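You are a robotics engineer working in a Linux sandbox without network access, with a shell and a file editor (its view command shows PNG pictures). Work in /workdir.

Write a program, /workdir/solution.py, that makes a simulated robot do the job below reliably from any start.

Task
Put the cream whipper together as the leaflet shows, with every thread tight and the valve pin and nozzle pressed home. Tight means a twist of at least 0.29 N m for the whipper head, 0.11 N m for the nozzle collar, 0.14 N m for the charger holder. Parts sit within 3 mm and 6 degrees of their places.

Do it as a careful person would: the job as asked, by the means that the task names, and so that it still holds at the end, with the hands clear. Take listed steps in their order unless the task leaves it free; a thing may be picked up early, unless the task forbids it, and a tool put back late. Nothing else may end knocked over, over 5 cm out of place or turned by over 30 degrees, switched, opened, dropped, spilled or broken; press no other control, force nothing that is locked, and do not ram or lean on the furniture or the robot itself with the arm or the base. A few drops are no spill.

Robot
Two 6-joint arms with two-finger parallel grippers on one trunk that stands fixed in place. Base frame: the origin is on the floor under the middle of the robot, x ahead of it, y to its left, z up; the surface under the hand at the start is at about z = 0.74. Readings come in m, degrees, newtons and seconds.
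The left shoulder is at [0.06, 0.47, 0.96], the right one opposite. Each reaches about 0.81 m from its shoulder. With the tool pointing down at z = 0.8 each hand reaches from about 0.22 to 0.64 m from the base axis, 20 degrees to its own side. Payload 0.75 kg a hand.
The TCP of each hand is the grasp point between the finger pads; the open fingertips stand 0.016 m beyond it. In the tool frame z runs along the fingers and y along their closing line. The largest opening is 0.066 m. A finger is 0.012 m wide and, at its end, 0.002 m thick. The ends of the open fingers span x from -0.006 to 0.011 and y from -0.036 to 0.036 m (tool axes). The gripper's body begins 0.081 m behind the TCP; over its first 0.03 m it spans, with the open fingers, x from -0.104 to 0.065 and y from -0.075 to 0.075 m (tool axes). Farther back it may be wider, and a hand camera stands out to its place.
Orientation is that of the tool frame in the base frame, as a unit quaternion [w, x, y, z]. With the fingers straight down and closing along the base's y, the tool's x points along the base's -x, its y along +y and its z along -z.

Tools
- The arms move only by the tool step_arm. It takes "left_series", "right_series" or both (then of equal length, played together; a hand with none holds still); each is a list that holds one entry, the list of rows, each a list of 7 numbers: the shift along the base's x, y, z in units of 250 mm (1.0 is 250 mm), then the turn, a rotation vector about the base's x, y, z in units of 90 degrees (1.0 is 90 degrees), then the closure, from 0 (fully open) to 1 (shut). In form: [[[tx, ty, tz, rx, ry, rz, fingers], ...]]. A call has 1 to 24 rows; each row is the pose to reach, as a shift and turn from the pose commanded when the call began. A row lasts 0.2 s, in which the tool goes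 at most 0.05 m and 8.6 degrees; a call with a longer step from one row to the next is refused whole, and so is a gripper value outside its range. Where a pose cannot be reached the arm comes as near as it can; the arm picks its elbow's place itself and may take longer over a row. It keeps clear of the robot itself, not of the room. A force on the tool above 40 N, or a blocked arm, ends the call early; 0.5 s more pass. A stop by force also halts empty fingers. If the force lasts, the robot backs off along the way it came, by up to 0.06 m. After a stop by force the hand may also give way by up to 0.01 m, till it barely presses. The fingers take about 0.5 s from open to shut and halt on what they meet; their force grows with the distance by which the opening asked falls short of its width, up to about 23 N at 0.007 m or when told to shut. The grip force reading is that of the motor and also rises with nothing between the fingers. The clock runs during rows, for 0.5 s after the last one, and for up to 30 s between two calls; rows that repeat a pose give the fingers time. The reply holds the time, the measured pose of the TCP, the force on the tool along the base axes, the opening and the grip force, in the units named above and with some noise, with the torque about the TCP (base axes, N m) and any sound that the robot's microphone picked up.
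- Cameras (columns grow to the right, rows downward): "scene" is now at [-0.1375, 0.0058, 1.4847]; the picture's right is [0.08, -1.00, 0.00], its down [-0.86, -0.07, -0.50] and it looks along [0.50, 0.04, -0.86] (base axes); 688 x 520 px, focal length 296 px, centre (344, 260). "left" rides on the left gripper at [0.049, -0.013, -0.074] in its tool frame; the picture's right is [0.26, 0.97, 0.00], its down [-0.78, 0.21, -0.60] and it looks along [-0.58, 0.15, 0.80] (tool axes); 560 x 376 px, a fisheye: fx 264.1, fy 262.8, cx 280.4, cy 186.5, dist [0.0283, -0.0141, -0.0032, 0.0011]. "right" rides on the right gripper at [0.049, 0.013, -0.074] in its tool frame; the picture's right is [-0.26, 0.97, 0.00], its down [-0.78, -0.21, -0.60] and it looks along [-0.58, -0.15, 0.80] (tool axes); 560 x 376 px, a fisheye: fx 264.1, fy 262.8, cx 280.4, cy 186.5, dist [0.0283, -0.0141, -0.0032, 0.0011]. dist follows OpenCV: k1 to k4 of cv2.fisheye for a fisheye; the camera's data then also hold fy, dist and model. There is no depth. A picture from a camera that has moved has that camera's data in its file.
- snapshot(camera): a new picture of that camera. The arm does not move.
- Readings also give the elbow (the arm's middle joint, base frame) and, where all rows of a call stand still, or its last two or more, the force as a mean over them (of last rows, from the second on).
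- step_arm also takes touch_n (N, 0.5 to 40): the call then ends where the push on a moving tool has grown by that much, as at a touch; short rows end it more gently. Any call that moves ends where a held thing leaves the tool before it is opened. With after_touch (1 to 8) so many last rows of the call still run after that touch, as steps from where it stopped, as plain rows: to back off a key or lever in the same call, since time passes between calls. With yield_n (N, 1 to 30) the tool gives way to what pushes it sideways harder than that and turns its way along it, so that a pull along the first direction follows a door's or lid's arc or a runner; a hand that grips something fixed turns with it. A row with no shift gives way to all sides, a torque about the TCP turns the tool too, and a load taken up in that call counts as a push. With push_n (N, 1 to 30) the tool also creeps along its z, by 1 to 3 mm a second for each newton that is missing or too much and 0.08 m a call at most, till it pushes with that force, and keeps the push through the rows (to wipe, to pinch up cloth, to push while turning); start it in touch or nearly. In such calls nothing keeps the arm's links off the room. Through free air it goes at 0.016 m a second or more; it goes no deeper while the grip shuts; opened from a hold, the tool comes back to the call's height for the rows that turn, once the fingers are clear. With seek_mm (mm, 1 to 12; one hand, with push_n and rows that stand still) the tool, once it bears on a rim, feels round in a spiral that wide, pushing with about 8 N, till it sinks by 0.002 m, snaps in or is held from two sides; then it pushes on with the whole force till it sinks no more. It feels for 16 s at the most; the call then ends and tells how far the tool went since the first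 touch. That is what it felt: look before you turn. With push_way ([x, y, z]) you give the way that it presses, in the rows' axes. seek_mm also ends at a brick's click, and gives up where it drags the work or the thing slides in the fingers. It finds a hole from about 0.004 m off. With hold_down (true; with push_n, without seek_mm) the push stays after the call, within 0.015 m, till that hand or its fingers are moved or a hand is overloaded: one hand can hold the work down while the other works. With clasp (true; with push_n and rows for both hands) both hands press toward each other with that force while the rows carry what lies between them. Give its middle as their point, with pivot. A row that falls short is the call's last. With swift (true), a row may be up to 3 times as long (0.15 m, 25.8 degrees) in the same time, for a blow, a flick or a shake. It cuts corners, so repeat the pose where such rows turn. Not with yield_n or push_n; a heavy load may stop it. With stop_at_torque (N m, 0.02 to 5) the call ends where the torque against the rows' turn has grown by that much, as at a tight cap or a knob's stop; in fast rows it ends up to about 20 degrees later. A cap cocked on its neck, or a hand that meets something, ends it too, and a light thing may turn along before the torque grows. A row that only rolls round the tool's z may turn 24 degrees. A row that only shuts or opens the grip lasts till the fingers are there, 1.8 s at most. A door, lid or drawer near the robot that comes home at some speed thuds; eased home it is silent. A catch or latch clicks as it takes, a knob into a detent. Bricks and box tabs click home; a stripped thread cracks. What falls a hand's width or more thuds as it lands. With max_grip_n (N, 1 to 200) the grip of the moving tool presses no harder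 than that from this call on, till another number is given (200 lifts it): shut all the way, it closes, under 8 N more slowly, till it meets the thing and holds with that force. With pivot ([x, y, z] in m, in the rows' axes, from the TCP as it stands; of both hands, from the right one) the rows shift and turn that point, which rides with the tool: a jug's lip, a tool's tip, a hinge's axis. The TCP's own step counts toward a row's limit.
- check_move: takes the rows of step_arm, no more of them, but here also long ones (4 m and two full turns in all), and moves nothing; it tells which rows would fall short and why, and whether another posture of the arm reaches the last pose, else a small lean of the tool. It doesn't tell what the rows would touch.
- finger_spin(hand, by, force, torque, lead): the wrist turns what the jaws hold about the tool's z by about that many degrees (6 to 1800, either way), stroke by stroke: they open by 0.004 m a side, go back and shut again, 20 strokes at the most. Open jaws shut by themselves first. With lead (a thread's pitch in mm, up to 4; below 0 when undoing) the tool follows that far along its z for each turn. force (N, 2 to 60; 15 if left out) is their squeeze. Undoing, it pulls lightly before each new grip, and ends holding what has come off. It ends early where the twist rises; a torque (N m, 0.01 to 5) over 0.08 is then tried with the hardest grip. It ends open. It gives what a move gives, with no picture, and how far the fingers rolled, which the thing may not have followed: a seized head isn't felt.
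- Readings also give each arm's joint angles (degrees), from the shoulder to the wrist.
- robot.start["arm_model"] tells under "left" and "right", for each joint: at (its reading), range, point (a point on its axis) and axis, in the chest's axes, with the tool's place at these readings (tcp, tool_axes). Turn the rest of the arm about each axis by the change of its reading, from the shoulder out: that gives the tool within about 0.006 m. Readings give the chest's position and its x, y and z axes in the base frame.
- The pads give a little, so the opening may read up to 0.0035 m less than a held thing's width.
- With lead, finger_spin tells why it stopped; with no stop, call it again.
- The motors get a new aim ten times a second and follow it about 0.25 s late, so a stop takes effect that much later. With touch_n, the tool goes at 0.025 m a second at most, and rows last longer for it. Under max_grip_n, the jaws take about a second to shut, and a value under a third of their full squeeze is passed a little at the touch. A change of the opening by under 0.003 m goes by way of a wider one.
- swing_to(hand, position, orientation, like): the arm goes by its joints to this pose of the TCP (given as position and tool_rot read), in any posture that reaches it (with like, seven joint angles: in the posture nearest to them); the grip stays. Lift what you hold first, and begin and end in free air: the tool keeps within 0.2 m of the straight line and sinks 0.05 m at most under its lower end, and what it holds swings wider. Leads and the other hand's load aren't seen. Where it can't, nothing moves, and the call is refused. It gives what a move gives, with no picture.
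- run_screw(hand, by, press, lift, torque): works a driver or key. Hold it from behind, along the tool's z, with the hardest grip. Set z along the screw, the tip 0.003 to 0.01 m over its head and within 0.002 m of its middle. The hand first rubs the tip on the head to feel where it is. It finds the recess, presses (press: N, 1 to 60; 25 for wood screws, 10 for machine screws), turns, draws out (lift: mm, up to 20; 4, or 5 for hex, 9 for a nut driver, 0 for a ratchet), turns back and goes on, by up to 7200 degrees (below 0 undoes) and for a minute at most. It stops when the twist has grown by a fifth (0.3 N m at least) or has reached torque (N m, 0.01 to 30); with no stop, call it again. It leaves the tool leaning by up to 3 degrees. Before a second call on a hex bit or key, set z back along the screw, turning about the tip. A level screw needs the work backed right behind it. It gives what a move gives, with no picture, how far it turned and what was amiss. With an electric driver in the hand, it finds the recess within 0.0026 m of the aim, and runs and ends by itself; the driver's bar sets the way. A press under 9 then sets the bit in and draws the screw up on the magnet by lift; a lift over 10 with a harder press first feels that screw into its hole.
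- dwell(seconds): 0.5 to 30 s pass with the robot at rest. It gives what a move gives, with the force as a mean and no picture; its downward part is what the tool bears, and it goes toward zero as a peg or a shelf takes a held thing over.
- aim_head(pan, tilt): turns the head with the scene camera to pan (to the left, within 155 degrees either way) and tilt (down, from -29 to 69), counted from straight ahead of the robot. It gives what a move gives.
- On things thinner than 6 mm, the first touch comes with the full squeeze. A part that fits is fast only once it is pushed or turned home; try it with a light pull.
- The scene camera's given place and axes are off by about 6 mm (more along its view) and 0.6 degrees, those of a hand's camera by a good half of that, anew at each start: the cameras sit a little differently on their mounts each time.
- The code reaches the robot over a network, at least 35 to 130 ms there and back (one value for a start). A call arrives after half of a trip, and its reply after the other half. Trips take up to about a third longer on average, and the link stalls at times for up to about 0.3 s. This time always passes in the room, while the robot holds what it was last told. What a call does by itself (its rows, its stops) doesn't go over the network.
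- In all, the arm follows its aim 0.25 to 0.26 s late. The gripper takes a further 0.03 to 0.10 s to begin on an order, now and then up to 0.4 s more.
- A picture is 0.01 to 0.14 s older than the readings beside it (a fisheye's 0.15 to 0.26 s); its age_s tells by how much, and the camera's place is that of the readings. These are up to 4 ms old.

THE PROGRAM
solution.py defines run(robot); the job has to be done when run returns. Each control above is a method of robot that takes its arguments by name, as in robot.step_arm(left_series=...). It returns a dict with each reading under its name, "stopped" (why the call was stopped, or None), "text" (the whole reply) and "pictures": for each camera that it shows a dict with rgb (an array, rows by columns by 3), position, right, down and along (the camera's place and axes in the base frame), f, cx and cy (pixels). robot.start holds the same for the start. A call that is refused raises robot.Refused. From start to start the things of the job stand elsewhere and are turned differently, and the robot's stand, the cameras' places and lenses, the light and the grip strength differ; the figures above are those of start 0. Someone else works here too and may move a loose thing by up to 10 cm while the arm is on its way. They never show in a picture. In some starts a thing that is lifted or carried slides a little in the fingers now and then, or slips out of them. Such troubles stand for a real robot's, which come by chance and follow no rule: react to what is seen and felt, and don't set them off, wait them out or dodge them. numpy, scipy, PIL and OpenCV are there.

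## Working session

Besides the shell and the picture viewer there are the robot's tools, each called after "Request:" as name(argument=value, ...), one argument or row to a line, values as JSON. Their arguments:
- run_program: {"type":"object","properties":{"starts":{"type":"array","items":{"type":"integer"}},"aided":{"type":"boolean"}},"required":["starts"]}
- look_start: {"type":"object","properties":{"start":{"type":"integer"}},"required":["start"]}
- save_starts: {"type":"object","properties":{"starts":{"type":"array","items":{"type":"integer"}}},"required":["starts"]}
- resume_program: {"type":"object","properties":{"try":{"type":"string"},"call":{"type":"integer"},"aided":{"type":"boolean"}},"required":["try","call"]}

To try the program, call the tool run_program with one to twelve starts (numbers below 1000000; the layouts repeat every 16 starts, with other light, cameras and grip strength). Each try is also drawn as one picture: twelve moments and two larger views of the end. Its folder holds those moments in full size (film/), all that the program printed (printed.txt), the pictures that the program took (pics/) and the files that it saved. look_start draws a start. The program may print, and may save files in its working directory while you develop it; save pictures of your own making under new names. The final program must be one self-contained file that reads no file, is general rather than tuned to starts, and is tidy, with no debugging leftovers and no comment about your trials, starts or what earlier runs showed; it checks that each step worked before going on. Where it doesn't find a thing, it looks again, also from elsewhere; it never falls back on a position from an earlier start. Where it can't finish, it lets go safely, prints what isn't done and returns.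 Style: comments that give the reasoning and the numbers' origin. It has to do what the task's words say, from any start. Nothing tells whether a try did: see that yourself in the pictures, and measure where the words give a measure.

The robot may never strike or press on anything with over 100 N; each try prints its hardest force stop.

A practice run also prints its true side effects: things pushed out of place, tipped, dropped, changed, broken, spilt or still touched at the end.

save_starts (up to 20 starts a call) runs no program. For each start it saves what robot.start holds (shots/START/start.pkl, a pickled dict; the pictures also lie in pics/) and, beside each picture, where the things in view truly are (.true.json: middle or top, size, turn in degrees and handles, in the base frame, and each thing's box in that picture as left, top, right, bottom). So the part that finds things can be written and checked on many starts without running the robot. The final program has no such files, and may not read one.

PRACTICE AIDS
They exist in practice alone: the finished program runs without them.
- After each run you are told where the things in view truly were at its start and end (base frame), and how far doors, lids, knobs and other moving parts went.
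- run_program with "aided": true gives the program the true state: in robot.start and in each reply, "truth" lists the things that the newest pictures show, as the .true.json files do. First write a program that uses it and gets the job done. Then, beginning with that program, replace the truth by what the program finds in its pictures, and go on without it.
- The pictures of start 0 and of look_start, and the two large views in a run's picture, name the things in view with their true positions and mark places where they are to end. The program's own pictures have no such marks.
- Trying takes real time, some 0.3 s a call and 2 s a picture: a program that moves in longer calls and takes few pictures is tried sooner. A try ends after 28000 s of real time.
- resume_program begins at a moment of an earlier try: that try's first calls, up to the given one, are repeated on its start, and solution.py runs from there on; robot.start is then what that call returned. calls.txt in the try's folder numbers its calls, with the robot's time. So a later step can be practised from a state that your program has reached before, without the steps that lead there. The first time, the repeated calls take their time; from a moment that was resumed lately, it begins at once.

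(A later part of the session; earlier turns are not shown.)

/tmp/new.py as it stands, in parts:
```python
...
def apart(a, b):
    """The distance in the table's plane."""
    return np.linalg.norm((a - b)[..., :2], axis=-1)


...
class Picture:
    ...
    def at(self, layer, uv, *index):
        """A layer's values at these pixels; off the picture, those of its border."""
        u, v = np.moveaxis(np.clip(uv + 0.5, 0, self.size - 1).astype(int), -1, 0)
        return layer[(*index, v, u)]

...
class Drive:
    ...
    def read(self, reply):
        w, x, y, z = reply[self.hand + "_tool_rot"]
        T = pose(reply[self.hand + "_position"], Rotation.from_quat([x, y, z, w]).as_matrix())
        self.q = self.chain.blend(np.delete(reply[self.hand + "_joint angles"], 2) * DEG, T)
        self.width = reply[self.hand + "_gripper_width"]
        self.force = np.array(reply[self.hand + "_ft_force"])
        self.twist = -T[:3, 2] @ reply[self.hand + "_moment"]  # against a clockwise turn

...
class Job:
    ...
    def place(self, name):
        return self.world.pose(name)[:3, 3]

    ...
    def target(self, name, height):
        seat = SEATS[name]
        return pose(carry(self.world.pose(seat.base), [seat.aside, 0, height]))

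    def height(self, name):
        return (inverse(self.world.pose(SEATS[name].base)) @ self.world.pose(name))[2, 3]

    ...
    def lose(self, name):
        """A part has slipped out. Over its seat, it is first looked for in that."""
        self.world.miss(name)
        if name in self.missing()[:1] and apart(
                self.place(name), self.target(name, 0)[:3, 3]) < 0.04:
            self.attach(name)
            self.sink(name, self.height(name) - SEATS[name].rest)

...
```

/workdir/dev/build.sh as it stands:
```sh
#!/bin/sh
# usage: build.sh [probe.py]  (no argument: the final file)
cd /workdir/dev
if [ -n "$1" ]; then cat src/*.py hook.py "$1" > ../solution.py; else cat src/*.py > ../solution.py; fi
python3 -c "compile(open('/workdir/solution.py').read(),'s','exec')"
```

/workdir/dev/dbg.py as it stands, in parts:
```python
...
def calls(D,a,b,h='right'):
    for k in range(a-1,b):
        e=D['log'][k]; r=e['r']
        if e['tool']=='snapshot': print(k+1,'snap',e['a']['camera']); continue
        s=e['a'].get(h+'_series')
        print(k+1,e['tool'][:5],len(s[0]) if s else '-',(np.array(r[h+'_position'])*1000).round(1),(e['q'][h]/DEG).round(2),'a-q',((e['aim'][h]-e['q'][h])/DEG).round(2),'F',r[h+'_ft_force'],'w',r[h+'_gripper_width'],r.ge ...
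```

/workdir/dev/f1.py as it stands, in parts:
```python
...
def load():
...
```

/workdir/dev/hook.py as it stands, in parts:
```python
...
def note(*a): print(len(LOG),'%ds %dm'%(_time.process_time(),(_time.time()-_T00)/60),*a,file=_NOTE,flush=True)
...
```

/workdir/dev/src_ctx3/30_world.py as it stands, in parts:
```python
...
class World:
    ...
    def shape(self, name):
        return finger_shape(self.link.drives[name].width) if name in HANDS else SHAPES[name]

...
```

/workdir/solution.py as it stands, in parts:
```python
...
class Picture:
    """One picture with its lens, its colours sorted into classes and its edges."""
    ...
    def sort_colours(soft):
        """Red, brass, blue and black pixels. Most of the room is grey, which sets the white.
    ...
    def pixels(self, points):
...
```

```bash
cd /workdir/dev; export OMP_NUM_THREADS=1 OPENBLAS_NUM_THREADS=1; cat > g4.py <<'E'
exec(open('dbg.py').read())
D,J,W,p=at('035_start118',124); calls(D,124,127)
for h,d in J.link.drives.items(): d.read(D['log'][124]['r'])
J.done=['gasket']; print(W.parent['sieve'],apart(J.place('sieve'),J.target('sieve',0)[:3,3]),J.height('sieve'))
J.lose('sieve'); print(W.parent['sieve'],J.height('sieve'),W.missed['sieve'])
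E
python3 g4.py & (timeout 100 python3 dry.py plain 1 12 6 2>&1 | tail -4); wait; sed -n 1,200p dry.py | cut -c1-200 | head -70; awk 'length>100' /tmp/new.py; sed -n '/def identify/,/not found/p' src/35_find.py
```

```text
124 snap right
125 step_ 15 [ 334.2 -124.2  979.7] [51.09 18.1  80.93  1.17 82.31  6.61] a-q [  9.09  26.31 -15.94   0.15 -14.51  -5.91] F [-3.2, -3.7, -2.7] w 0.0001 stopped in row 15 (right hand): the held thing left the tool; the commanded pose is now the measured one
126 step_ - [ 334.3 -124.1  980.1] [51.09 18.1  80.85  1.17 82.37  6.61] a-q [ 0.   -1.02 -0.38  0.   -0.06  0.  ] F [-2.9, -2.9, -1.9] w 0.0001 
127 step_ - [ 334.5 -124.2  980.5] [51.06 18.09 80.79  1.17 82.43  6.59] a-q [ 0.03 -1.01 -0.32 -0.   -0.11  0.02] F [-4.2, -2.9, -2.2] w 0.0001 
right 0.0023839547561540432 0.19738297257884174
bottle 0.128 [array([ 0.34, -0.12,  0.95])]
12  ok | h25/6 bot h84/20 gas [ 0.37 -0.14] h43/23 hea | 9s deck 10
6  ok | h40/35 gas [ 0.34 -0.12] h40/42 sie h61/16 col h40/27 noz h43/41 hol | 10s deck 27
# kinematics-only dry run of the planning on saved layouts
exec(open('/workdir/dev/dbg.py').read())
import json,traceback
EV=[]; DK=[]
def _follow(s,path,*a,**k):
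    if a and abs(a[0]-PACE*.6)<1e-9: z=[s.chain.forward(q)[:3,3] for q in path]; OUT.append('h%d/%d'%(1000*(max(p[2] for p in z)-z[0][2])+25,100*np.linalg.norm(np.diff(z,axis=0),axis=1).sum()))
    s.q=np.array(path[-1]); EV.append(('m',s.hand,np.array(path)))
    for q in np.array(path)[::2]:
        _,j,T=s.chain.frames(q); P=np.vstack([carry(T,SKIN),T[:3,3],j[3]-[.02,0,.02]]); DK.append((P[:,::2]-DECK).max(1).min())
Drive.follow=_follow
def _swing(s,q): s.q=np.array(q)
Drive.swing=_swing
Drive.bear=lambda s,*a:None
def _roll(s,a,*b,**k): s.q=s.q+np.eye(6)[5]*a
Drive.roll=_roll
def _grip(s,o,**k): s.width=max(o,.001)
Drive.grip=_grip
def _feel(s): s.drive.width=s.held.width
Hand.feel=_feel; Hand.look=lambda s,*a,**k:None; Hand.examine=lambda s,n:True
def _stroke(s,n,*a):
    s.right.drive.q[5]=145*DEG; s.world.base[n]=s.world.base[n]@pose(R=rot_z(s.world.random.uniform(0,6.28))); s.sink(n,.002); return s.height(n)<SEATS[n].home+1e-4
Job.stroke=_stroke; Job.tighten=lambda s,n:True; Job.survey=lambda s:None
def _press(s,n): s.sink(n,1)
Job.press=_press
OUT=[]
_rel=Job.relocate
def rel(s,n,sp): 
    r=_rel(s,n,sp); r and OUT.append(n[:3]+('I' if s.world.pose(n)[2,2]<-.9 else 'L' if s.world.pose(n)[2,2]<.9 else '')); return r
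Job.relocate=rel
def truth(k): return pickle.load(open('/workdir/dev/truth.pkl','rb'))[k]
def setup(k,seed=0):
    st=pickle.load(open('/workdir/shots/%d/start.pkl'%k,'rb')); J=Job(types.SimpleNamespace(start=st)); W=J.world; T=truth(k); rng=np.random.default_rng(seed*100+k)
    for h in HANDS: W.x[W.slot[h+' joints']]=rng.normal(size=6)*[1,1,1,2.5,2,3]*DEG*(seed>0)
    W.put('tray','table',tpose('tray',T['tray'])@pose([0,0,-tpose('tray',T['tray'])[2,3]],rot_z(np.pi)),spread())
    for n in ('leaflet',)+PARTS:
        t=T[n]
        P=tpose(n,t) if t['tilt']<45 or n=='leaflet' else SHAPES[n].resting(np.r_[t['centre'][:2],0],rot_z(t['yaw']*DEG-np.pi/2)@rot_y(np.pi/2))
        W.stand(n,P,0)
    J.front=[.249,.227,.271,.217,.221,.25,.259,.25,.26,.236,.25,.267,.243,.25,.226,.223][k]
    return J,rng
def scatter(J,rng,n,R,near=None,far=.1):
    W=J.world
    for _ in range(2000):
        c=(near if near is not None else W.pose(n)[:3,3])*[1,1,0]+np.r_[rng.uniform(-far,far,2),0]
        P=SHAPES[n].resting(c+UP*W.ground(c),R)
        pts=carry(W.pose('table')@P,SHAPES[n].hull); 
        if c[0]>J.front+.04 and Room(W,'left',W.riders(n)).distances(np.vstack([pts,pts.mean(0)])).min()>.008: W.stand(n,P,0); return
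def go(J,hook=None):
    OUT.clear(); DK.clear(); t0=time.time(); J.left.park(); J.right.park()
    try:
        for n in SEATS:
            if hook: hook(n)
            J.mount(n)
            if n=='gasket': OUT.append(str(J.world.pose('bottle')[:2,3].round(2)))
        J.free_hands(); r='ok'
    except Trouble as e: r='FAIL %s %s bot %s: %s @ %s'%(n,J.world.pose(n)[:3,3].round(3),J.world.pose('bottle')[:2,3].round(3),e,' '.join(f.name for f in traceback.extract_tb(e.__traceback__)[1:]))
    return '%s | %s | %.0fs deck %.0f'%(r,' '.join(OUT),time.time()-t0,min(DK)*1000)
if __name__=='__main__':
    mode,seed=sys.argv[1],int(sys.argv[2])
    for k in map(int,sys.argv[3:]):
        J,rng=setup(k,seed); tag=''; hook=None
        if mode=='move':
            for n in rng.choice(PARTS,2): scatter(J,rng,n,J.world.pose(n)[:3,:3])
        if mode=='rand':
            W=J.world
            for n in PARTS:
                P0=W.local(n)
                for _ in range(3000):
                    c=P0[:3,3]*[1,1,0]+np.r_[rng.uniform(-.07,.07,2),0]
                    P=SHAPES[n].resting(c+UP*W.ground(c),rot_z(rng.uniform(0,6.28))@P0[:3,:3]); pts=carry(W.pose('table')@P,SHAPES[n].hull); pts=np.vstack([pts,pts.mean(0)])
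    def identify(self, names, area, last):
        """Enters these things in the world: those still in their `last` pose, then plain cases."""
        self.blank("tray")
        self.blank("leaflet", 0.015)  # only the scene camera has placed it
        names = sorted(names, key=lambda name: (name != "bottle", SHAPES[name].colour is None,
                                                -SHAPES[name].radius))
        for stage, least in (("unmoved", FAIR), ("upright", SURE), ("anyhow", FAIR - TUMBLED)):
            for name in [name for name in names if stage != "unmoved" or name in last]:
                shape = SHAPES[name]
                if stage == "unmoved":
                    spots = [carry(last[name], shape.middle)]
                    score, P = self.search(name, spots, [last[name][:3, :3]], 3 * CELL)
                else:
                    turns = UPRIGHT + shape.tumbled * (stage == "anyhow")
                    score, P = self.search(name, self.tiles(shape, area), turns, TILE / 2)
                if score > (CHANCE + 0.02 if shape.colour in VIVID and least < SURE else least):
                    names.remove(name)
                    self.world.stand(name, P, 4)
                    for part in self.world.riders(name):
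                        self.blank(part)
                elif stage == "unmoved":
                    self.world.missed[name] += spots
        if names:
            raise Trouble("not found: " + ", ".join(names))
```

```bash
cd /workdir/dev; ./build.sh && cp ../solution.py final_036.py && cp -r src src_036 && grep -c "truth\|note(" ../solution.py; wc -l ../solution.py; df -h /workdir | tail -1
```

```text
1
2291 ../solution.py
/dev/vda        252G  4.9G   77G   6% /
```

Request:
run_program(
  starts=[124,127,128,129,130,131,132,133,134,135,136,137],
  aided=false,
)

```text
start 124: the program ran to its end; ended at 1556 s after 848 calls; force stops 0; side effects: none; picture: runs/037_start124/film.png
truly, at the start (base frame, m): whipper bottle middle [0.301, -0.149, 0.816], turned -129.0 degrees; neck gasket middle [0.362, 0.114, 0.748], turned 75.0 degrees; neck sieve middle [0.411, 0.015, 0.76], turned -52.0 degrees; whipper head middle [0.529, 0.098, 0.762], turned -79.0 degrees; valve pin middle [0.343, -0.265, 0.751], turned -176.0 degrees; nozzle collar middle [0.28, -0.053, 0.763], turned -119.0 degrees; piping nozzle middle [0.309, -0.251, 0.755], turned -18.0 degrees; charger holder middle [0.434, -0.247, 0.783], turned -22.0 degrees; cream whipper parts tray middle [0.347, 0.061, 0.749], turned -86.0 degrees; cream whipper leaflet middle [0.579, -0.189, 0.873], turned -92.0 degrees
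truly, at the end (base frame, m): whipper bottle middle [0.36, -0.14, 0.816], turned 142.0 degrees; neck gasket middle [0.361, -0.141, 0.874], turned -59.0 degrees; whipper head middle [0.36, -0.137, 0.9], turned 0.0 degrees; nozzle collar middle [0.346, -0.14, 0.93], turned -86.0 degrees; piping nozzle middle [0.346, -0.14, 0.954], turned -5.0 degrees; charger holder middle [0.376, -0.14, 0.954], turned 179.0 degrees
head: the head is not where it was
The cream whipper is assembled.

start 127: the program ran to its end; ended at 1339 s after 708 calls; force stops 0; side effects: none; picture: runs/037_start127/film.png
truly, at the start (base frame, m): whipper bottle middle [0.434, -0.158, 0.816], turned -14.0 degrees; neck gasket middle [0.438, 0.19, 0.748], turned -149.0 degrees; neck sieve middle [0.407, 0.287, 0.756], turned 12.0 degrees; whipper head middle [0.454, 0.064, 0.766], turned 158.0 degrees; valve pin middle [0.274, -0.037, 0.751], turned -84.0 degrees; nozzle collar middle [0.347, 0.044, 0.763], turned -69.0 degrees; piping nozzle middle [0.359, -0.047, 0.755], turned 52.0 degrees; charger holder middle [0.563, 0.25, 0.783], turned 46.0 degrees; cream whipper leaflet middle [0.669, -0.041, 0.873], turned -79.0 degrees; cream whipper parts tray middle [0.41, 0.13, 0.749], turned -90.0 degrees
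truly, at the end (base frame, m): whipper bottle middle [0.38, -0.166, 0.816], turned -25.0 degrees; neck gasket middle [0.381, -0.167, 0.874], turned 32.0 degrees; whipper head middle [0.383, -0.168, 0.9], turned -124.0 degrees; nozzle collar middle [0.388, -0.155, 0.93], turned 171.0 degrees; piping nozzle middle [0.388, -0.155, 0.954], turned 29.0 degrees; charger holder middle [0.371, -0.18, 0.954], turned 133.0 degrees
The cream whipper is assembled.

start 128: the program ran to its end; ended at 1544 s after 849 calls; force stops 0; side effects: none; picture: runs/037_start128/film.png
truly, at the start (base frame, m): whipper bottle middle [0.48, -0.129, 0.816], turned 88.0 degrees; neck gasket middle [0.418, 0.403, 0.744], turned 1.0 degrees; neck sieve middle [0.521, 0.286, 0.76], turned 78.0 degrees; whipper head middle [0.408, 0.238, 0.766], turned -89.0 degrees; valve pin middle [0.385, 0.015, 0.746], turned 5.0 degrees; nozzle collar middle [0.386, 0.087, 0.763], turned -143.0 degrees; piping nozzle middle [0.48, -0.049, 0.755], turned 19.0 degrees; charger holder middle [0.613, 0.21, 0.783], turned -116.0 degrees; cream whipper parts tray middle [0.46, 0.18, 0.749], turned -90.0 degrees
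truly, at the end (base frame, m): whipper bottle middle [0.401, -0.15, 0.816], turned 63.0 degrees; neck gasket middle [0.4, -0.15, 0.874], turned -82.0 degrees; whipper head middle [0.399, -0.148, 0.9], turned 43.0 degrees; nozzle collar middle [0.391, -0.16, 0.93], turned 5.0 degrees; piping nozzle middle [0.391, -0.159, 0.954], turned 16.0 degrees; charger holder middle [0.413, -0.139, 0.954], turned -5.0 degrees
collar: the collar is not where it was
The cream whipper is assembled.

start 129: the program ran to its end; ended at 1380 s after 741 calls; force stops 0; side effects: none; picture: runs/037_start129/film.png
truly, at the start (base frame, m): whipper bottle middle [0.341, -0.13, 0.816], turned 74.0 degrees; neck gasket middle [0.368, 0.174, 0.748], turned 97.0 degrees; neck sieve middle [0.458, 0.22, 0.76], turned -56.0 degrees; whipper head middle [0.441, 0.036, 0.766], turned -134.0 degrees; valve pin middle [0.263, 0.008, 0.751], turned 65.0 degrees; nozzle collar middle [0.539, 0.224, 0.76], turned -19.0 degrees; piping nozzle middle [0.479, -0.192, 0.755], turned -83.0 degrees; charger holder middle [0.281, 0.103, 0.783], turned 51.0 degrees; cream whipper parts tray middle [0.41, 0.13, 0.749], turned -90.0 degrees; cream whipper leaflet middle [0.645, -0.07, 0.873], turned -85.0 degrees
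truly, at the end (base frame, m): whipper bottle middle [0.342, -0.135, 0.816], turned 70.0 degrees; neck gasket middle [0.343, -0.136, 0.874], turned 123.0 degrees; whipper head middle [0.344, -0.133, 0.9], turned -38.0 degrees; nozzle collar middle [0.331, -0.126, 0.93], turned -164.0 degrees; piping nozzle middle [0.331, -0.126, 0.954], turned -67.0 degrees; charger holder middle [0.355, -0.145, 0.954], turned -162.0 degrees
sieve: the sieve is not where it was
The cream whipper is assembled.

start 130: the program ran to its end; ended at 1206 s after 646 calls; force stops 0; side effects: none; picture: runs/037_start130/film.png
truly, at the start (base frame, m): whipper bottle middle [0.453, -0.29, 0.816], turned -126.0 degrees; neck gasket middle [0.42, 0.11, 0.748], turned -90.0 degrees; neck sieve middle [0.518, 0.109, 0.76], turned -111.0 degrees; whipper head middle [0.521, -0.178, 0.762], turned -94.0 degrees; valve pin middle [0.295, 0.031, 0.751], turned -149.0 degrees; nozzle collar middle [0.299, 0.077, 0.76], turned 152.0 degrees; piping nozzle middle [0.328, -0.25, 0.755], turned -131.0 degrees; charger holder middle [0.439, -0.166, 0.783], turned -174.0 degrees; cream whipper parts tray middle [0.46, 0.03, 0.749], turned -90.0 degrees
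truly, at the end (base frame, m): whipper bottle middle [0.327, -0.14, 0.816], turned -99.0 degrees; neck gasket middle [0.327, -0.14, 0.874], turned 157.0 degrees; whipper head middle [0.324, -0.139, 0.9], turned 77.0 degrees; nozzle collar middle [0.324, -0.154, 0.93], turned -38.0 degrees; piping nozzle middle [0.324, -0.154, 0.954], turned -118.0 degrees; charger holder middle [0.33, -0.124, 0.954], turned 11.0 degrees
The cream whipper is assembled.

start 131: the program ran to its end; ended at 1399 s after 776 calls; force stops 0; side effects: none; picture: runs/037_start131/film.png
truly, at the start (base frame, m): whipper bottle middle [0.311, -0.193, 0.816], turned 60.0 degrees; neck gasket middle [0.43, -0.039, 0.748], turned 94.0 degrees; neck sieve middle [0.36, 0.099, 0.76], turned -112.0 degrees; whipper head middle [0.434, -0.238, 0.762], turned -94.0 degrees; valve pin middle [0.587, 0.055, 0.751], turned -45.0 degrees; nozzle collar middle [0.52, 0.21, 0.76], turned -7.0 degrees; piping nozzle middle [0.436, 0.091, 0.759], turned 125.0 degrees; charger holder middle [0.308, 0.177, 0.783], turned 145.0 degrees; cream whipper parts tray middle [0.41, 0.03, 0.749], turned -90.0 degrees
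truly, at the end (base frame, m): whipper bottle middle [0.308, -0.2, 0.816], turned 49.0 degrees; neck gasket middle [0.308, -0.199, 0.874], turned 91.0 degrees; whipper head middle [0.305, -0.199, 0.9], turned 74.0 degrees; nozzle collar middle [0.304, -0.213, 0.93], turned -59.0 degrees; piping nozzle middle [0.304, -0.213, 0.954], turned 152.0 degrees; charger holder middle [0.312, -0.184, 0.954], turned -1.0 degrees
pin: the pin is not where it was
The cream whipper is assembled.

start 132: the program ran to its end; ended at 1267 s after 698 calls; force stops 0; side effects: none; picture: runs/037_start132/film.png
truly, at the start (base frame, m): whipper bottle middle [0.467, -0.193, 0.816], turned 86.0 degrees; neck gasket middle [0.356, 0.18, 0.748], turned 170.0 degrees; neck sieve middle [0.499, -0.057, 0.756], turned 41.0 degrees; whipper head middle [0.339, -0.043, 0.762], turned 108.0 degrees; valve pin middle [0.309, 0.018, 0.751], turned -54.0 degrees; nozzle collar middle [0.432, 0.319, 0.76], turned 149.0 degrees; piping nozzle middle [0.428, 0.197, 0.759], turned 180.0 degrees; charger holder middle [0.459, -0.126, 0.783], turned 147.0 degrees; cream whipper parts tray middle [0.417, 0.134, 0.749], turned -91.0 degrees; cream whipper leaflet middle [0.665, -0.061, 0.873], turned -93.0 degrees
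truly, at the end (base frame, m): whipper bottle middle [0.34, -0.184, 0.816], turned 93.0 degrees; neck gasket middle [0.341, -0.185, 0.874], turned -94.0 degrees; whipper head middle [0.343, -0.185, 0.9], turned -104.0 degrees; nozzle collar middle [0.344, -0.171, 0.93], turned 15.0 degrees; piping nozzle middle [0.344, -0.171, 0.954], turned -178.0 degrees; charger holder middle [0.337, -0.2, 0.954], turned 20.0 degrees
The cream whipper is assembled.

start 133: the program ran to its end; ended at 1444 s after 764 calls; force stops 0; side effects: none; picture: runs/037_start133/film.png
truly, at the start (base frame, m): whipper bottle middle [0.438, -0.112, 0.816], turned 180.0 degrees; neck gasket middle [0.37, 0.21, 0.748], turned -90.0 degrees; neck sieve middle [0.294, 0.31, 0.756], turned -98.0 degrees; whipper head middle [0.444, 0.079, 0.766], turned 17.0 degrees; valve pin middle [0.451, -0.18, 0.751], turned 107.0 degrees; nozzle collar middle [0.346, -0.148, 0.76], turned 161.0 degrees; piping nozzle middle [0.479, 0.009, 0.759], turned 72.0 degrees; charger holder middle [0.519, 0.241, 0.783], turned -92.0 degrees; cream whipper parts tray middle [0.41, 0.13, 0.749], turned -90.0 degrees; cream whipper leaflet middle [0.636, -0.044, 0.873], turned -93.0 degrees
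truly, at the end (base frame, m): whipper bottle middle [0.296, -0.053, 0.816], turned 177.0 degrees; neck gasket middle [0.297, -0.053, 0.874], turned -81.0 degrees; whipper head middle [0.299, -0.053, 0.9], turned -98.0 degrees; nozzle collar middle [0.298, -0.039, 0.93], turned 26.0 degrees; piping nozzle middle [0.298, -0.039, 0.954], turned 114.0 degrees; charger holder middle [0.294, -0.069, 0.954], turned 64.0 degrees
The cream whipper is assembled.

start 134: the program ran to its end; ended at 1295 s after 722 calls; force stops 0; side effects: none; picture: runs/037_start134/film.png
truly, at the start (base frame, m): whipper bottle middle [0.335, -0.122, 0.816], turned 12.0 degrees; neck gasket middle [0.44, 0.277, 0.748], turned 146.0 degrees; neck sieve middle [0.627, 0.253, 0.756], turned -177.0 degrees; whipper head middle [0.442, -0.08, 0.762], turned -13.0 degrees; valve pin middle [0.468, -0.14, 0.751], turned 4.0 degrees; nozzle collar middle [0.544, -0.061, 0.76], turned 75.0 degrees; piping nozzle middle [0.499, 0.178, 0.759], turned 38.0 degrees; charger holder middle [0.433, 0.364, 0.783], turned -95.0 degrees; cream whipper parts tray middle [0.46, 0.18, 0.749], turned -90.0 degrees; cream whipper leaflet middle [0.693, -0.035, 0.873], turned -91.0 degrees
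truly, at the end (base frame, m): whipper bottle middle [0.335, -0.124, 0.816], turned -4.0 degrees; neck gasket middle [0.336, -0.124, 0.874], turned 99.0 degrees; whipper head middle [0.333, -0.125, 0.9], turned 114.0 degrees; nozzle collar middle [0.341, -0.137, 0.93], turned -60.0 degrees; piping nozzle middle [0.341, -0.137, 0.954], turned -15.0 degrees; charger holder middle [0.329, -0.11, 0.954], turned 21.0 degrees
The cream whipper is assembled.

start 135: the program ran to its end; ended at 1291 s after 721 calls; force stops 0; side effects: none; picture: runs/037_start135/film.png
truly, at the start (base frame, m): whipper bottle middle [0.316, -0.14, 0.816], turned -7.0 degrees; neck gasket middle [0.29, 0.281, 0.744], turned 24.0 degrees; neck sieve middle [0.308, 0.116, 0.76], turned 172.0 degrees; whipper head middle [0.436, -0.113, 0.762], turned -43.0 degrees; valve pin middle [0.297, -0.063, 0.751], turned 145.0 degrees; nozzle collar middle [0.502, 0.145, 0.76], turned -128.0 degrees; piping nozzle middle [0.364, -0.07, 0.755], turned -19.0 degrees; charger holder middle [0.379, 0.273, 0.783], turned -11.0 degrees; cream whipper parts tray middle [0.36, 0.08, 0.749], turned -90.0 degrees; cream whipper leaflet middle [0.614, -0.146, 0.873], turned -85.0 degrees
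truly, at the end (base frame, m): whipper bottle middle [0.318, -0.185, 0.816], turned -23.0 degrees; neck gasket middle [0.319, -0.185, 0.874], turned -34.0 degrees; whipper head middle [0.315, -0.185, 0.9], turned 99.0 degrees; nozzle collar middle [0.321, -0.198, 0.93], turned -16.0 degrees; piping nozzle middle [0.321, -0.198, 0.954], turned -29.0 degrees; charger holder middle [0.316, -0.169, 0.954], turned 96.0 degrees
gasket: the gasket is not where it was
The cream whipper is assembled.

start 136: the program ran to its end; ended at 1441 s after 745 calls; force stops 0; side effects: none; picture: runs/037_start136/film.png
truly, at the start (base frame, m): whipper bottle middle [0.363, -0.199, 0.816], turned 92.0 degrees; neck gasket middle [0.517, 0.265, 0.744], turned -133.0 degrees; neck sieve middle [0.342, 0.265, 0.756], turned 106.0 degrees; whipper head middle [0.515, -0.009, 0.766], turned -62.0 degrees; valve pin middle [0.356, -0.112, 0.751], turned -158.0 degrees; nozzle collar middle [0.446, -0.234, 0.76], turned 47.0 degrees; piping nozzle middle [0.399, -0.012, 0.759], turned -23.0 degrees; charger holder middle [0.52, -0.107, 0.783], turned 166.0 degrees; cream whipper parts tray middle [0.46, 0.08, 0.749], turned -90.0 degrees; cream whipper leaflet middle [0.703, -0.225, 0.873], turned -95.0 degrees
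truly, at the end (base frame, m): whipper bottle middle [0.322, -0.196, 0.816], turned 97.0 degrees; neck gasket middle [0.323, -0.195, 0.874], turned -152.0 degrees; whipper head middle [0.321, -0.199, 0.9], turned 158.0 degrees; nozzle collar middle [0.335, -0.201, 0.93], turned 9.0 degrees; piping nozzle middle [0.335, -0.201, 0.954], turned -41.0 degrees; charger holder middle [0.307, -0.19, 0.954], turned 11.0 degrees
head: the head is not in the grip
head: the right arm was stopped: stopped in row 10 (right hand): the held thing left the tool; the commanded pose is now the measured one
The cream whipper is assembled.

start 137: the program ran to its end; ended at 1292 s after 673 calls; force stops 0; side effects: none; picture: runs/037_start137/film.png
truly, at the start (base frame, m): whipper bottle middle [0.44, -0.109, 0.816], turned 158.0 degrees; neck gasket middle [0.37, 0.21, 0.748], turned -90.0 degrees; neck sieve middle [0.545, 0.302, 0.756], turned 174.0 degrees; whipper head middle [0.454, 0.073, 0.766], turned -169.0 degrees; valve pin middle [0.564, 0.167, 0.751], turned 99.0 degrees; nozzle collar middle [0.263, -0.107, 0.76], turned -176.0 degrees; piping nozzle middle [0.305, -0.087, 0.755], turned 93.0 degrees; charger holder middle [0.311, -0.137, 0.783], turned 103.0 degrees; cream whipper parts tray middle [0.41, 0.13, 0.749], turned -90.0 degrees; cream whipper leaflet middle [0.644, -0.138, 0.873], turned -86.0 degrees
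truly, at the end (base frame, m): whipper bottle middle [0.423, -0.136, 0.816], turned 153.0 degrees; neck gasket middle [0.424, -0.136, 0.874], turned -100.0 degrees; whipper head middle [0.421, -0.138, 0.9], turned 138.0 degrees; nozzle collar middle [0.433, -0.145, 0.93], turned -127.0 degrees; piping nozzle middle [0.433, -0.145, 0.954], turned 72.0 degrees; charger holder middle [0.411, -0.125, 0.954], turned -6.0 degrees
The cream whipper is assembled.
```

```bash
cd /workdir; grep -n "truth\|note(" solution.py; cmp solution.py dev/final_036.py && echo same; ls runs/037_start136 runs/037_start136/film; head -5 runs/037_start136/calls.txt; cat runs/037_start136/printed.txt; cat dev/mont.py
python3 - <<'E'
import numpy as np
E={124:[[.36,-.14],[.361,-.141],[.346,-.14],[.346,-.14],[.376,-.14],0],127:[[.38,-.166],[.381,-.167],[.388,-.155],[.388,-.155],[.371,-.18],-124],128:[[.401,-.15],[.4,-.15],[.391,-.16],[.391,-.159],[.413,-.139],43],129:[[.342,-.135],[.343,-.136],[.331,-.126],[.331,-.126],[.355,-.145],-38],130:[[.327,-.14],[.327,-.14],[.324,-.154],[.324,-.154],[.33,-.124],77],131:[[.308,-.2],[.308,-.199],[.304,-.213],[.304,-.213],[.312,-.184],74],132:[[.34,-.184],[.341,-.185],[.344,-.171],[.344,-.171],[.337,-.2],-104],133:[[.296,-.053],[.297,-.053],[.298,-.039],[.298,-.039],[.294,-.069],-98],134:[[.335,-.124],[.336,-.124],[.341,-.137],[.341,-.137],[.329,-.11],114],135:[[.318,-.185],[.319,-.185],[.321,-.198],[.321,-.198],[.316,-.169],99],136:[[.322,-.196],[.323,-.195],[.335,-.201],[.335,-.201],[.307,-.19],158],137:[[.423,-.136],[.424,-.136],[.433,-.145],[.433,-.145],[.411,-.125],138]}
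for k,(b,g,c,n,h,y) in E.items():
    b=np.array(b); u=np.array([np.cos(np.radians(y)),np.sin(np.radians(y))])
    print(k,[round(1000*float(np.linalg.norm(np.array(p)-b-a*u)),1) for p,a in ((g,0),(c,-.014),(n,-.014),(h,.016))])
E
```

```text
1238:            # The robot guards its deck by its readings, so both they and the truth must clear it.
same
runs/037_start136:
calls.txt
film
film.png
pics
printed.txt
solution.py

runs/037_start136/film:
00_0s.png
01_46s.png
02_106s.png
03_174s.png
04_241s.png
05_366s.png
06_489s.png
07_720s.png
08_847s.png
09_1043s.png
10_1222s.png
11_1441s.png
1 3.5 s step_arm
2 6.0 s step_arm
3 7.2 s aim_head
4 7.3 s snapshot
5 12.7 s step_arm
head: the head is not in the grip
head: the right arm was stopped: stopped in row 10 (right hand): the held thing left the tool; the commanded pose is now the measured one
The cream whipper is assembled.
import sys,cv2,numpy as np
# usage: mont.py out cols scale rot files...
out,cols,sc,rot=sys.argv[1],int(sys.argv[2]),float(sys.argv[3]),int(sys.argv[4])
ims=[]
for f in sys.argv[5:]:
    im=cv2.imread(f)
    if rot and im.shape[0]==376: im=cv2.rotate(im,cv2.ROTATE_180)
    im=cv2.resize(im,(int(560*sc),int(376*sc)),interpolation=cv2.INTER_CUBIC)
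    cv2.putText(im,f.split('/')[-1],(4,14),0,0.5,(0,255,255),1)
    ims.append(im)
while len(ims)%cols: ims.append(np.zeros_like(ims[0]))
cv2.imwrite(out,np.vstack([np.hstack(ims[i:i+cols]) for i in range(0,len(ims),cols)]))
124 [1.4, 0.0, 0.0, 0.0]
127 [1.4, 0.6, 0.6, 0.7]
128 [1.0, 0.5, 0.6, 0.3]
129 [1.4, 0.4, 0.4, 0.4]
130 [0.0, 0.4, 0.4, 0.7]
131 [1.0, 0.5, 0.5, 0.7]
132 [1.4, 0.8, 0.8, 1.0]
133 [1.0, 0.1, 0.1, 0.3]
134 [1.0, 0.4, 0.4, 0.8]
135 [1.0, 1.2, 1.2, 0.5]
136 [1.4, 0.2, 0.2, 0.2]
137 [1.0, 0.5, 0.5, 0.3]
```

View /workdir/runs/037_start136/film.png

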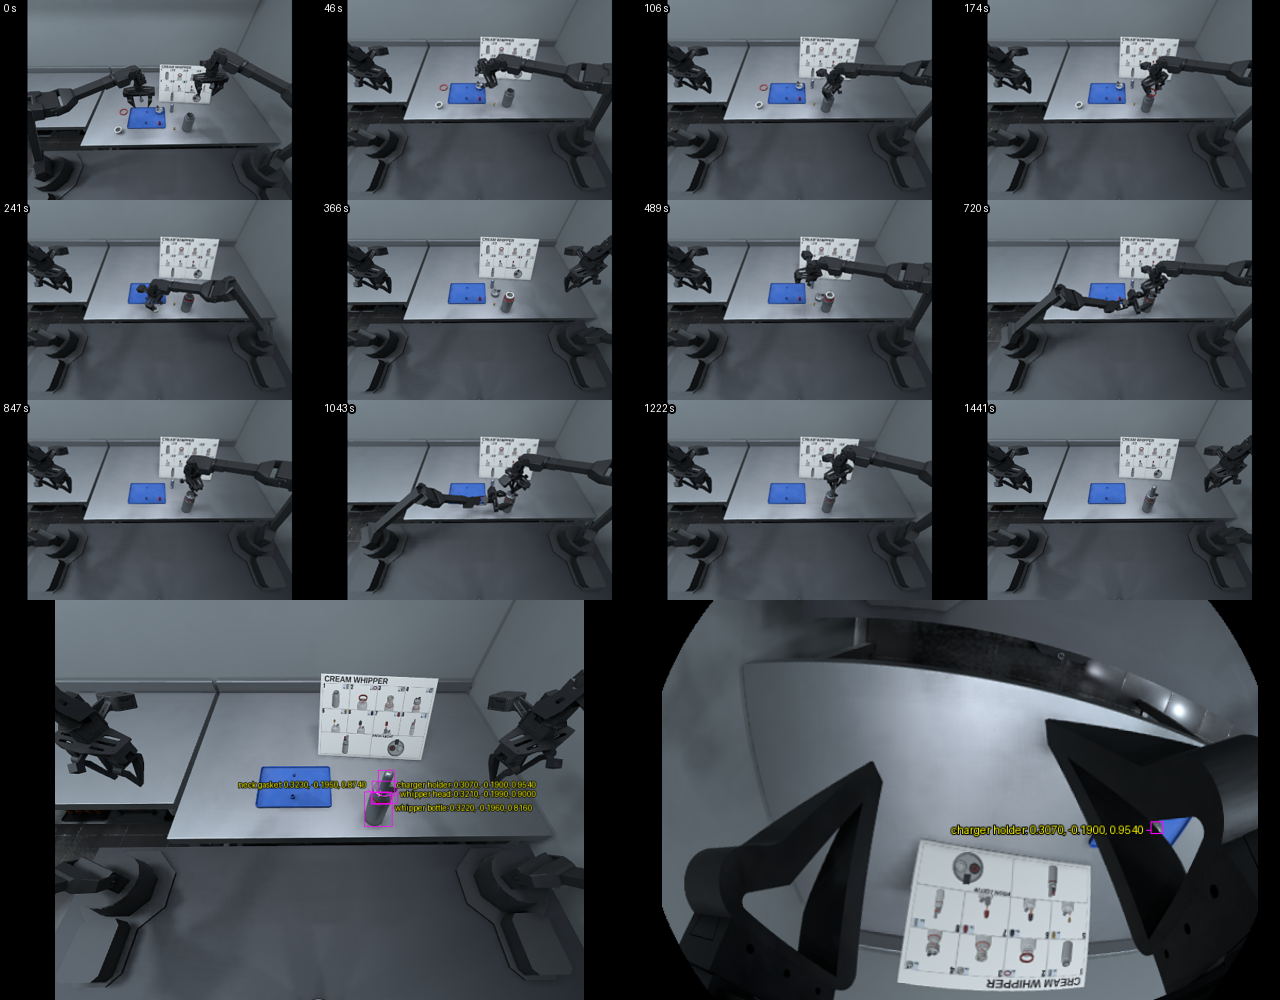

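```bash
cd /workdir/dev; export OMP_NUM_THREADS=1 OPENBLAS_NUM_THREADS=1; cat > g5.py <<'E'
import json,glob,sys
exec(open('../solution.py').read())
B={124:[.36,-.14],127:[.38,-.166],128:[.401,-.15],129:[.342,-.135],130:[.327,-.14],131:[.308,-.2],132:[.34,-.184],133:[.296,-.053],134:[.335,-.124],135:[.318,-.185],136:[.322,-.196],137:[.423,-.136]}
cols=[]
for s in map(int,sys.argv[2:]):
    d='../runs/037_start%d/'%s; F=sorted(glob.glob(d+'pics/*_right.png'),key=lambda f:int(f.split('/')[-1].split('_')[0])); L=[]
    for f in F[1:]:
        j=json.load(open(f[:-4]+'.json')); p=np.array(j['position']); L.append((f,j,np.hypot(*(p[:2]-B[s])),p[2]))
    def crop(e,z,half=110):
        j=dict(e[1]); j['rgb']=cv2.imread(e[0])[...,::-1]; p=Picture('right',j); u,v=p.pixels(np.r_[B[s],z]).clip(0,[559,375]).astype(int)
        im=np.pad(j['rgb'][...,::-1],((half,half),(half,half),(0,0)))[v:v+2*half,u:u+2*half][::-1,::-1]; im=cv2.resize(im,(220,220))
        im=np.uint8(np.clip(im*(230./max(60,np.quantile(im,.98))),0,255)); cv2.putText(im,'%d %s'%(s,e[0].split('/')[-1][:-10]),(3,14),0,.5,(0,255,255),1); return im
    # visits over the bottle
    over=[.025<e[2]<.075 and .94<e[3]<1.12 for e in L]; ends=[k for k in range(len(L)) if over[k] and (k+1==len(L) or not over[k+1]) and over[k-1] and over[k-2]]
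    def brass(e):
        im=cv2.GaussianBlur(np.float32(cv2.imread(e[0])[...,::-1]),(0,0),.8); return Picture.sort_colours(im)['brass'][60:260,180:380].sum()
    P=[k for k in range(len(L)) if over[k] and L[k][3]>1.03 and brass(L[k])>150]
    # the head's visit is the first long one
    starts=[next(i for i in range(k,0,-1) if not over[i-1]) for k in ends]; print(s,[(k-a+1,round(L[k][3],3)) for a,k in zip(starts,ends)])
    sv=[k for a,k in zip(starts,ends) if .995<L[k][3]<1.022 and k-a<9]
    fin=cv2.imread(sorted(glob.glob(d+'film/*'))[-1]); h,w=fin.shape[:2]
    cols.append(np.vstack([crop(L[sv[-1]],.89),crop(L[P[0]],.925,70),crop(L[-1],.95),cv2.resize(fin[int(.12*h):int(.75*h),int(.25*w):int(.75*w)],(220,220))]))
cv2.imwrite(sys.argv[1],np.hstack(cols))
E
python3 g5.py /tmp/a.png 124 127 128 129 130 131 & python3 g5.py /tmp/b.png 132 133 134 135 136 137; wait
```

```text
124 [(5, np.float64(0.988)), (25, np.float64(0.999)), (9, np.float64(1.035)), (5, np.float64(1.028)), (5, np.float64(1.043)), (9, np.float64(1.056)), (5, np.float64(1.077)), (9, np.float64(1.109))]
132 [(5, np.float64(0.989)), (5, np.float64(0.999)), (11, np.float64(1.026)), (5, np.float64(1.042)), (9, np.float64(1.056)), (5, np.float64(1.076)), (9, np.float64(1.101))]
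Traceback (most recent call last):
  File "/workdir/dev/g5.py", line 22, in <module>
    cols.append(np.vstack([crop(L[sv[-1]],.89),crop(L[P[0]],.925,70),crop(L[-1],.95),cv2.resize(fin[int(.12*h):int(.75*h),int(.25*w):int(.75*w)],(220,220))]))
                                  ~~^^^^
IndexError: list index out of range
Traceback (most recent call last):
  File "/workdir/dev/g5.py", line 19, in <module>
    starts=[next(i for i in range(k,0,-1) if not over[i-1]) for k in ends]; print(s,[(k-a+1,round(L[k][3],3)) for a,k in zip(starts,ends)])
            ~~~~^^^^^^^^^^^^^^^^^^^^^^^^^^^^^^^^^^^^^^^^^^^
StopIteration
```

View /tmp/a.png

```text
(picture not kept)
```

View /tmp/b.png

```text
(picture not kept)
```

```bash
cd /workdir/dev; export OMP_NUM_THREADS=1 OPENBLAS_NUM_THREADS=1; python3 - <<'E'
s=open('g5.py').read()
s=s.replace("    P=[k for k in range(len(L)) if over[k] and L[k][3]>1.03 and brass(L[k])>150]\n","    P=[ends[-4]]\n")
s=s.replace("next(i for i in range(k,0,-1) if not over[i-1])","next((i for i in range(k,0,-1) if not over[i-1]),0)").replace("round(L[k][3],3)","round(float(L[k][3]),3)")
s=s.replace("if .995<L[k][3]<1.022 and k-a<9]","if L[k][3]<L[ends[-4]][3]-.028]")
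open('g5.py','w').write(s)
E
python3 g5.py /tmp/c.png 124 127 128 129 130 131 & python3 g5.py /tmp/d.png 132 133 134 135 136 137; wait
```

```text
132 [(5, 0.989), (5, 0.999), (11, 1.026), (5, 1.042), (9, 1.056), (5, 1.076), (9, 1.101)]
133 [(1, 1.02), (7, 0.943), (4, 0.965), (11, 1.026), (5, 1.045), (9, 1.054), (5, 1.082), (9, 1.101)]
134 [(5, 0.989), (5, 1.011), (13, 1.03), (5, 1.043), (9, 1.056), (5, 1.079), (9, 1.107)]
135 [(5, 1.004), (5, 0.989), (5, 1.008), (13, 1.029), (5, 1.046), (9, 1.058), (5, 1.078), (12, 1.103)]
136 [(5, 0.987), (5, 1.007), (11, 1.03), (4, 1.004), (9, 1.055), (5, 1.079), (9, 1.104)]
124 [(5, 0.989), (25, 0.999), (9, 1.035), (5, 1.028), (5, 1.043), (9, 1.056), (5, 1.077), (9, 1.109)]
127 [(5, 0.989), (5, 1.011), (11, 1.035), (5, 1.048), (9, 1.06), (5, 1.083), (9, 1.107)]
128 [(5, 1.004), (8, 0.987), (5, 1.009), (15, 1.03), (5, 1.049), (9, 1.056), (9, 1.103)]
129 [(5, 0.992), (5, 1.014), (11, 1.031), (5, 1.048), (9, 1.061), (5, 1.083), (9, 1.109)]
130 [(8, 0.986), (5, 1.011), (11, 1.033), (5, 1.048), (9, 1.058), (5, 1.083), (9, 1.107)]
131 [(5, 0.99), (5, 1.009), (11, 1.033), (5, 1.048), (9, 1.057), (5, 1.08), (9, 1.107)]
Traceback (most recent call last):
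  File "/workdir/dev/g5.py", line 22, in <module>
    cols.append(np.vstack([crop(L[sv[-1]],.89),crop(L[P[0]],.925,70),crop(L[-1],.95),cv2.resize(fin[int(.12*h):int(.75*h),int(.25*w):int(.75*w)],(220,220))]))
                                  ~~^^^^
IndexError: list index out of range
```

View /tmp/c.png

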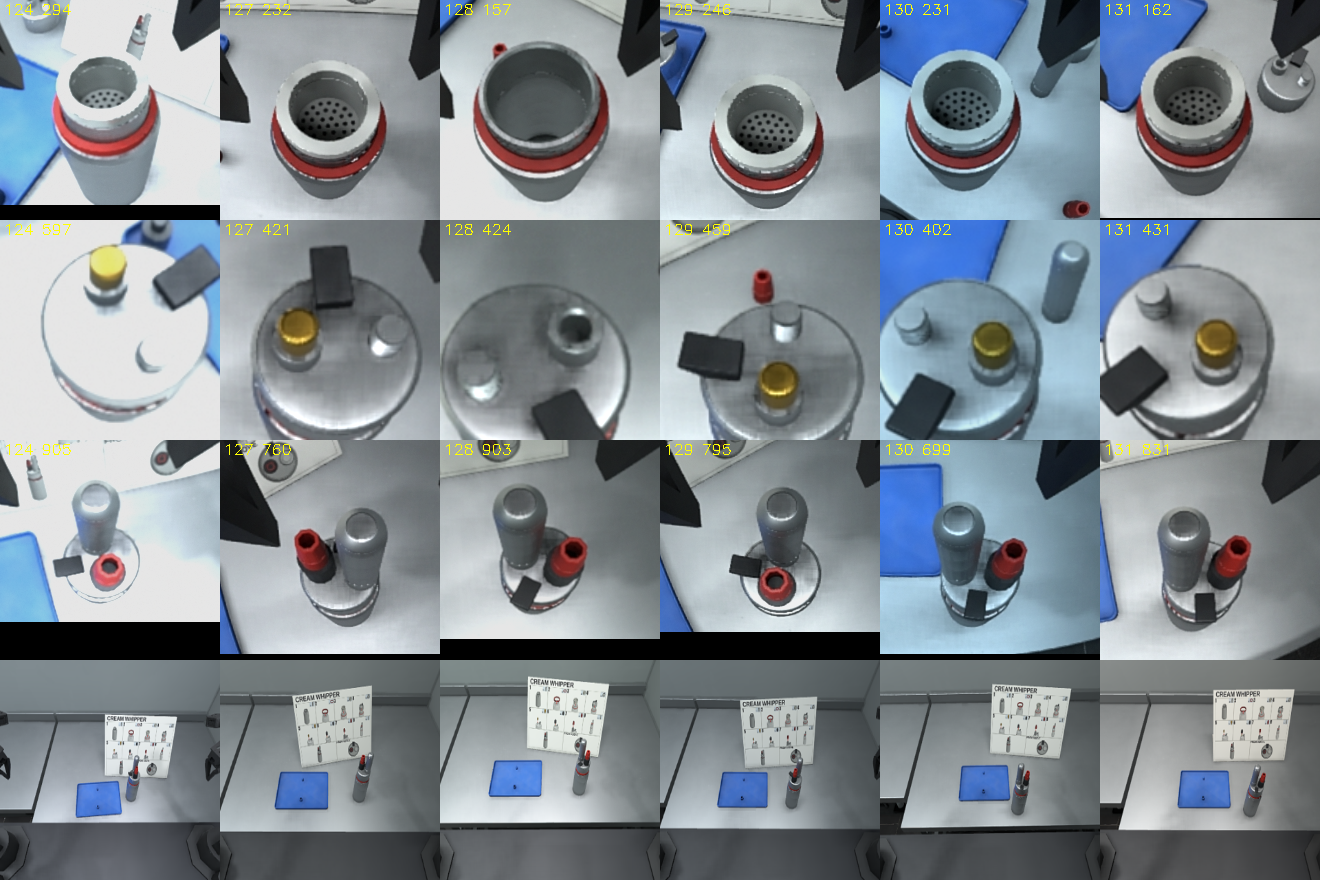

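View /tmp/d.png

```text
The path /tmp/d.png does not exist. Please provide a valid path.
```

```bash
cd /workdir/dev; export OMP_NUM_THREADS=1 OPENBLAS_NUM_THREADS=1; python3 - <<'E'
s=open('g5.py').read()
s=s.replace("    fin=cv2","    if s==128: sv,P=[ends[2]],[ends[4]]\n    if s==136: sv,P=[ends[1]],[ends[3]+1]\n    if s==133: sv=[ends[2]+1]\n    fin=cv2")
open('g5.py','w').write(s)
E
python3 g5.py /tmp/d.png 128 132 133 134 135 136 137
```

```text
128 [(5, 1.004), (8, 0.987), (5, 1.009), (15, 1.03), (5, 1.049), (9, 1.056), (9, 1.103)]
132 [(5, 0.989), (5, 0.999), (11, 1.026), (5, 1.042), (9, 1.056), (5, 1.076), (9, 1.101)]
133 [(1, 1.02), (7, 0.943), (4, 0.965), (11, 1.026), (5, 1.045), (9, 1.054), (5, 1.082), (9, 1.101)]
134 [(5, 0.989), (5, 1.011), (13, 1.03), (5, 1.043), (9, 1.056), (5, 1.079), (9, 1.107)]
135 [(5, 1.004), (5, 0.989), (5, 1.008), (13, 1.029), (5, 1.046), (9, 1.058), (5, 1.078), (12, 1.103)]
136 [(5, 0.987), (5, 1.007), (11, 1.03), (4, 1.004), (9, 1.055), (5, 1.079), (9, 1.104)]
137 [(5, 1.01), (4, 0.953), (5, 1.013), (11, 1.039), (5, 1.055), (9, 1.062), (5, 1.089), (9, 1.114)]
```

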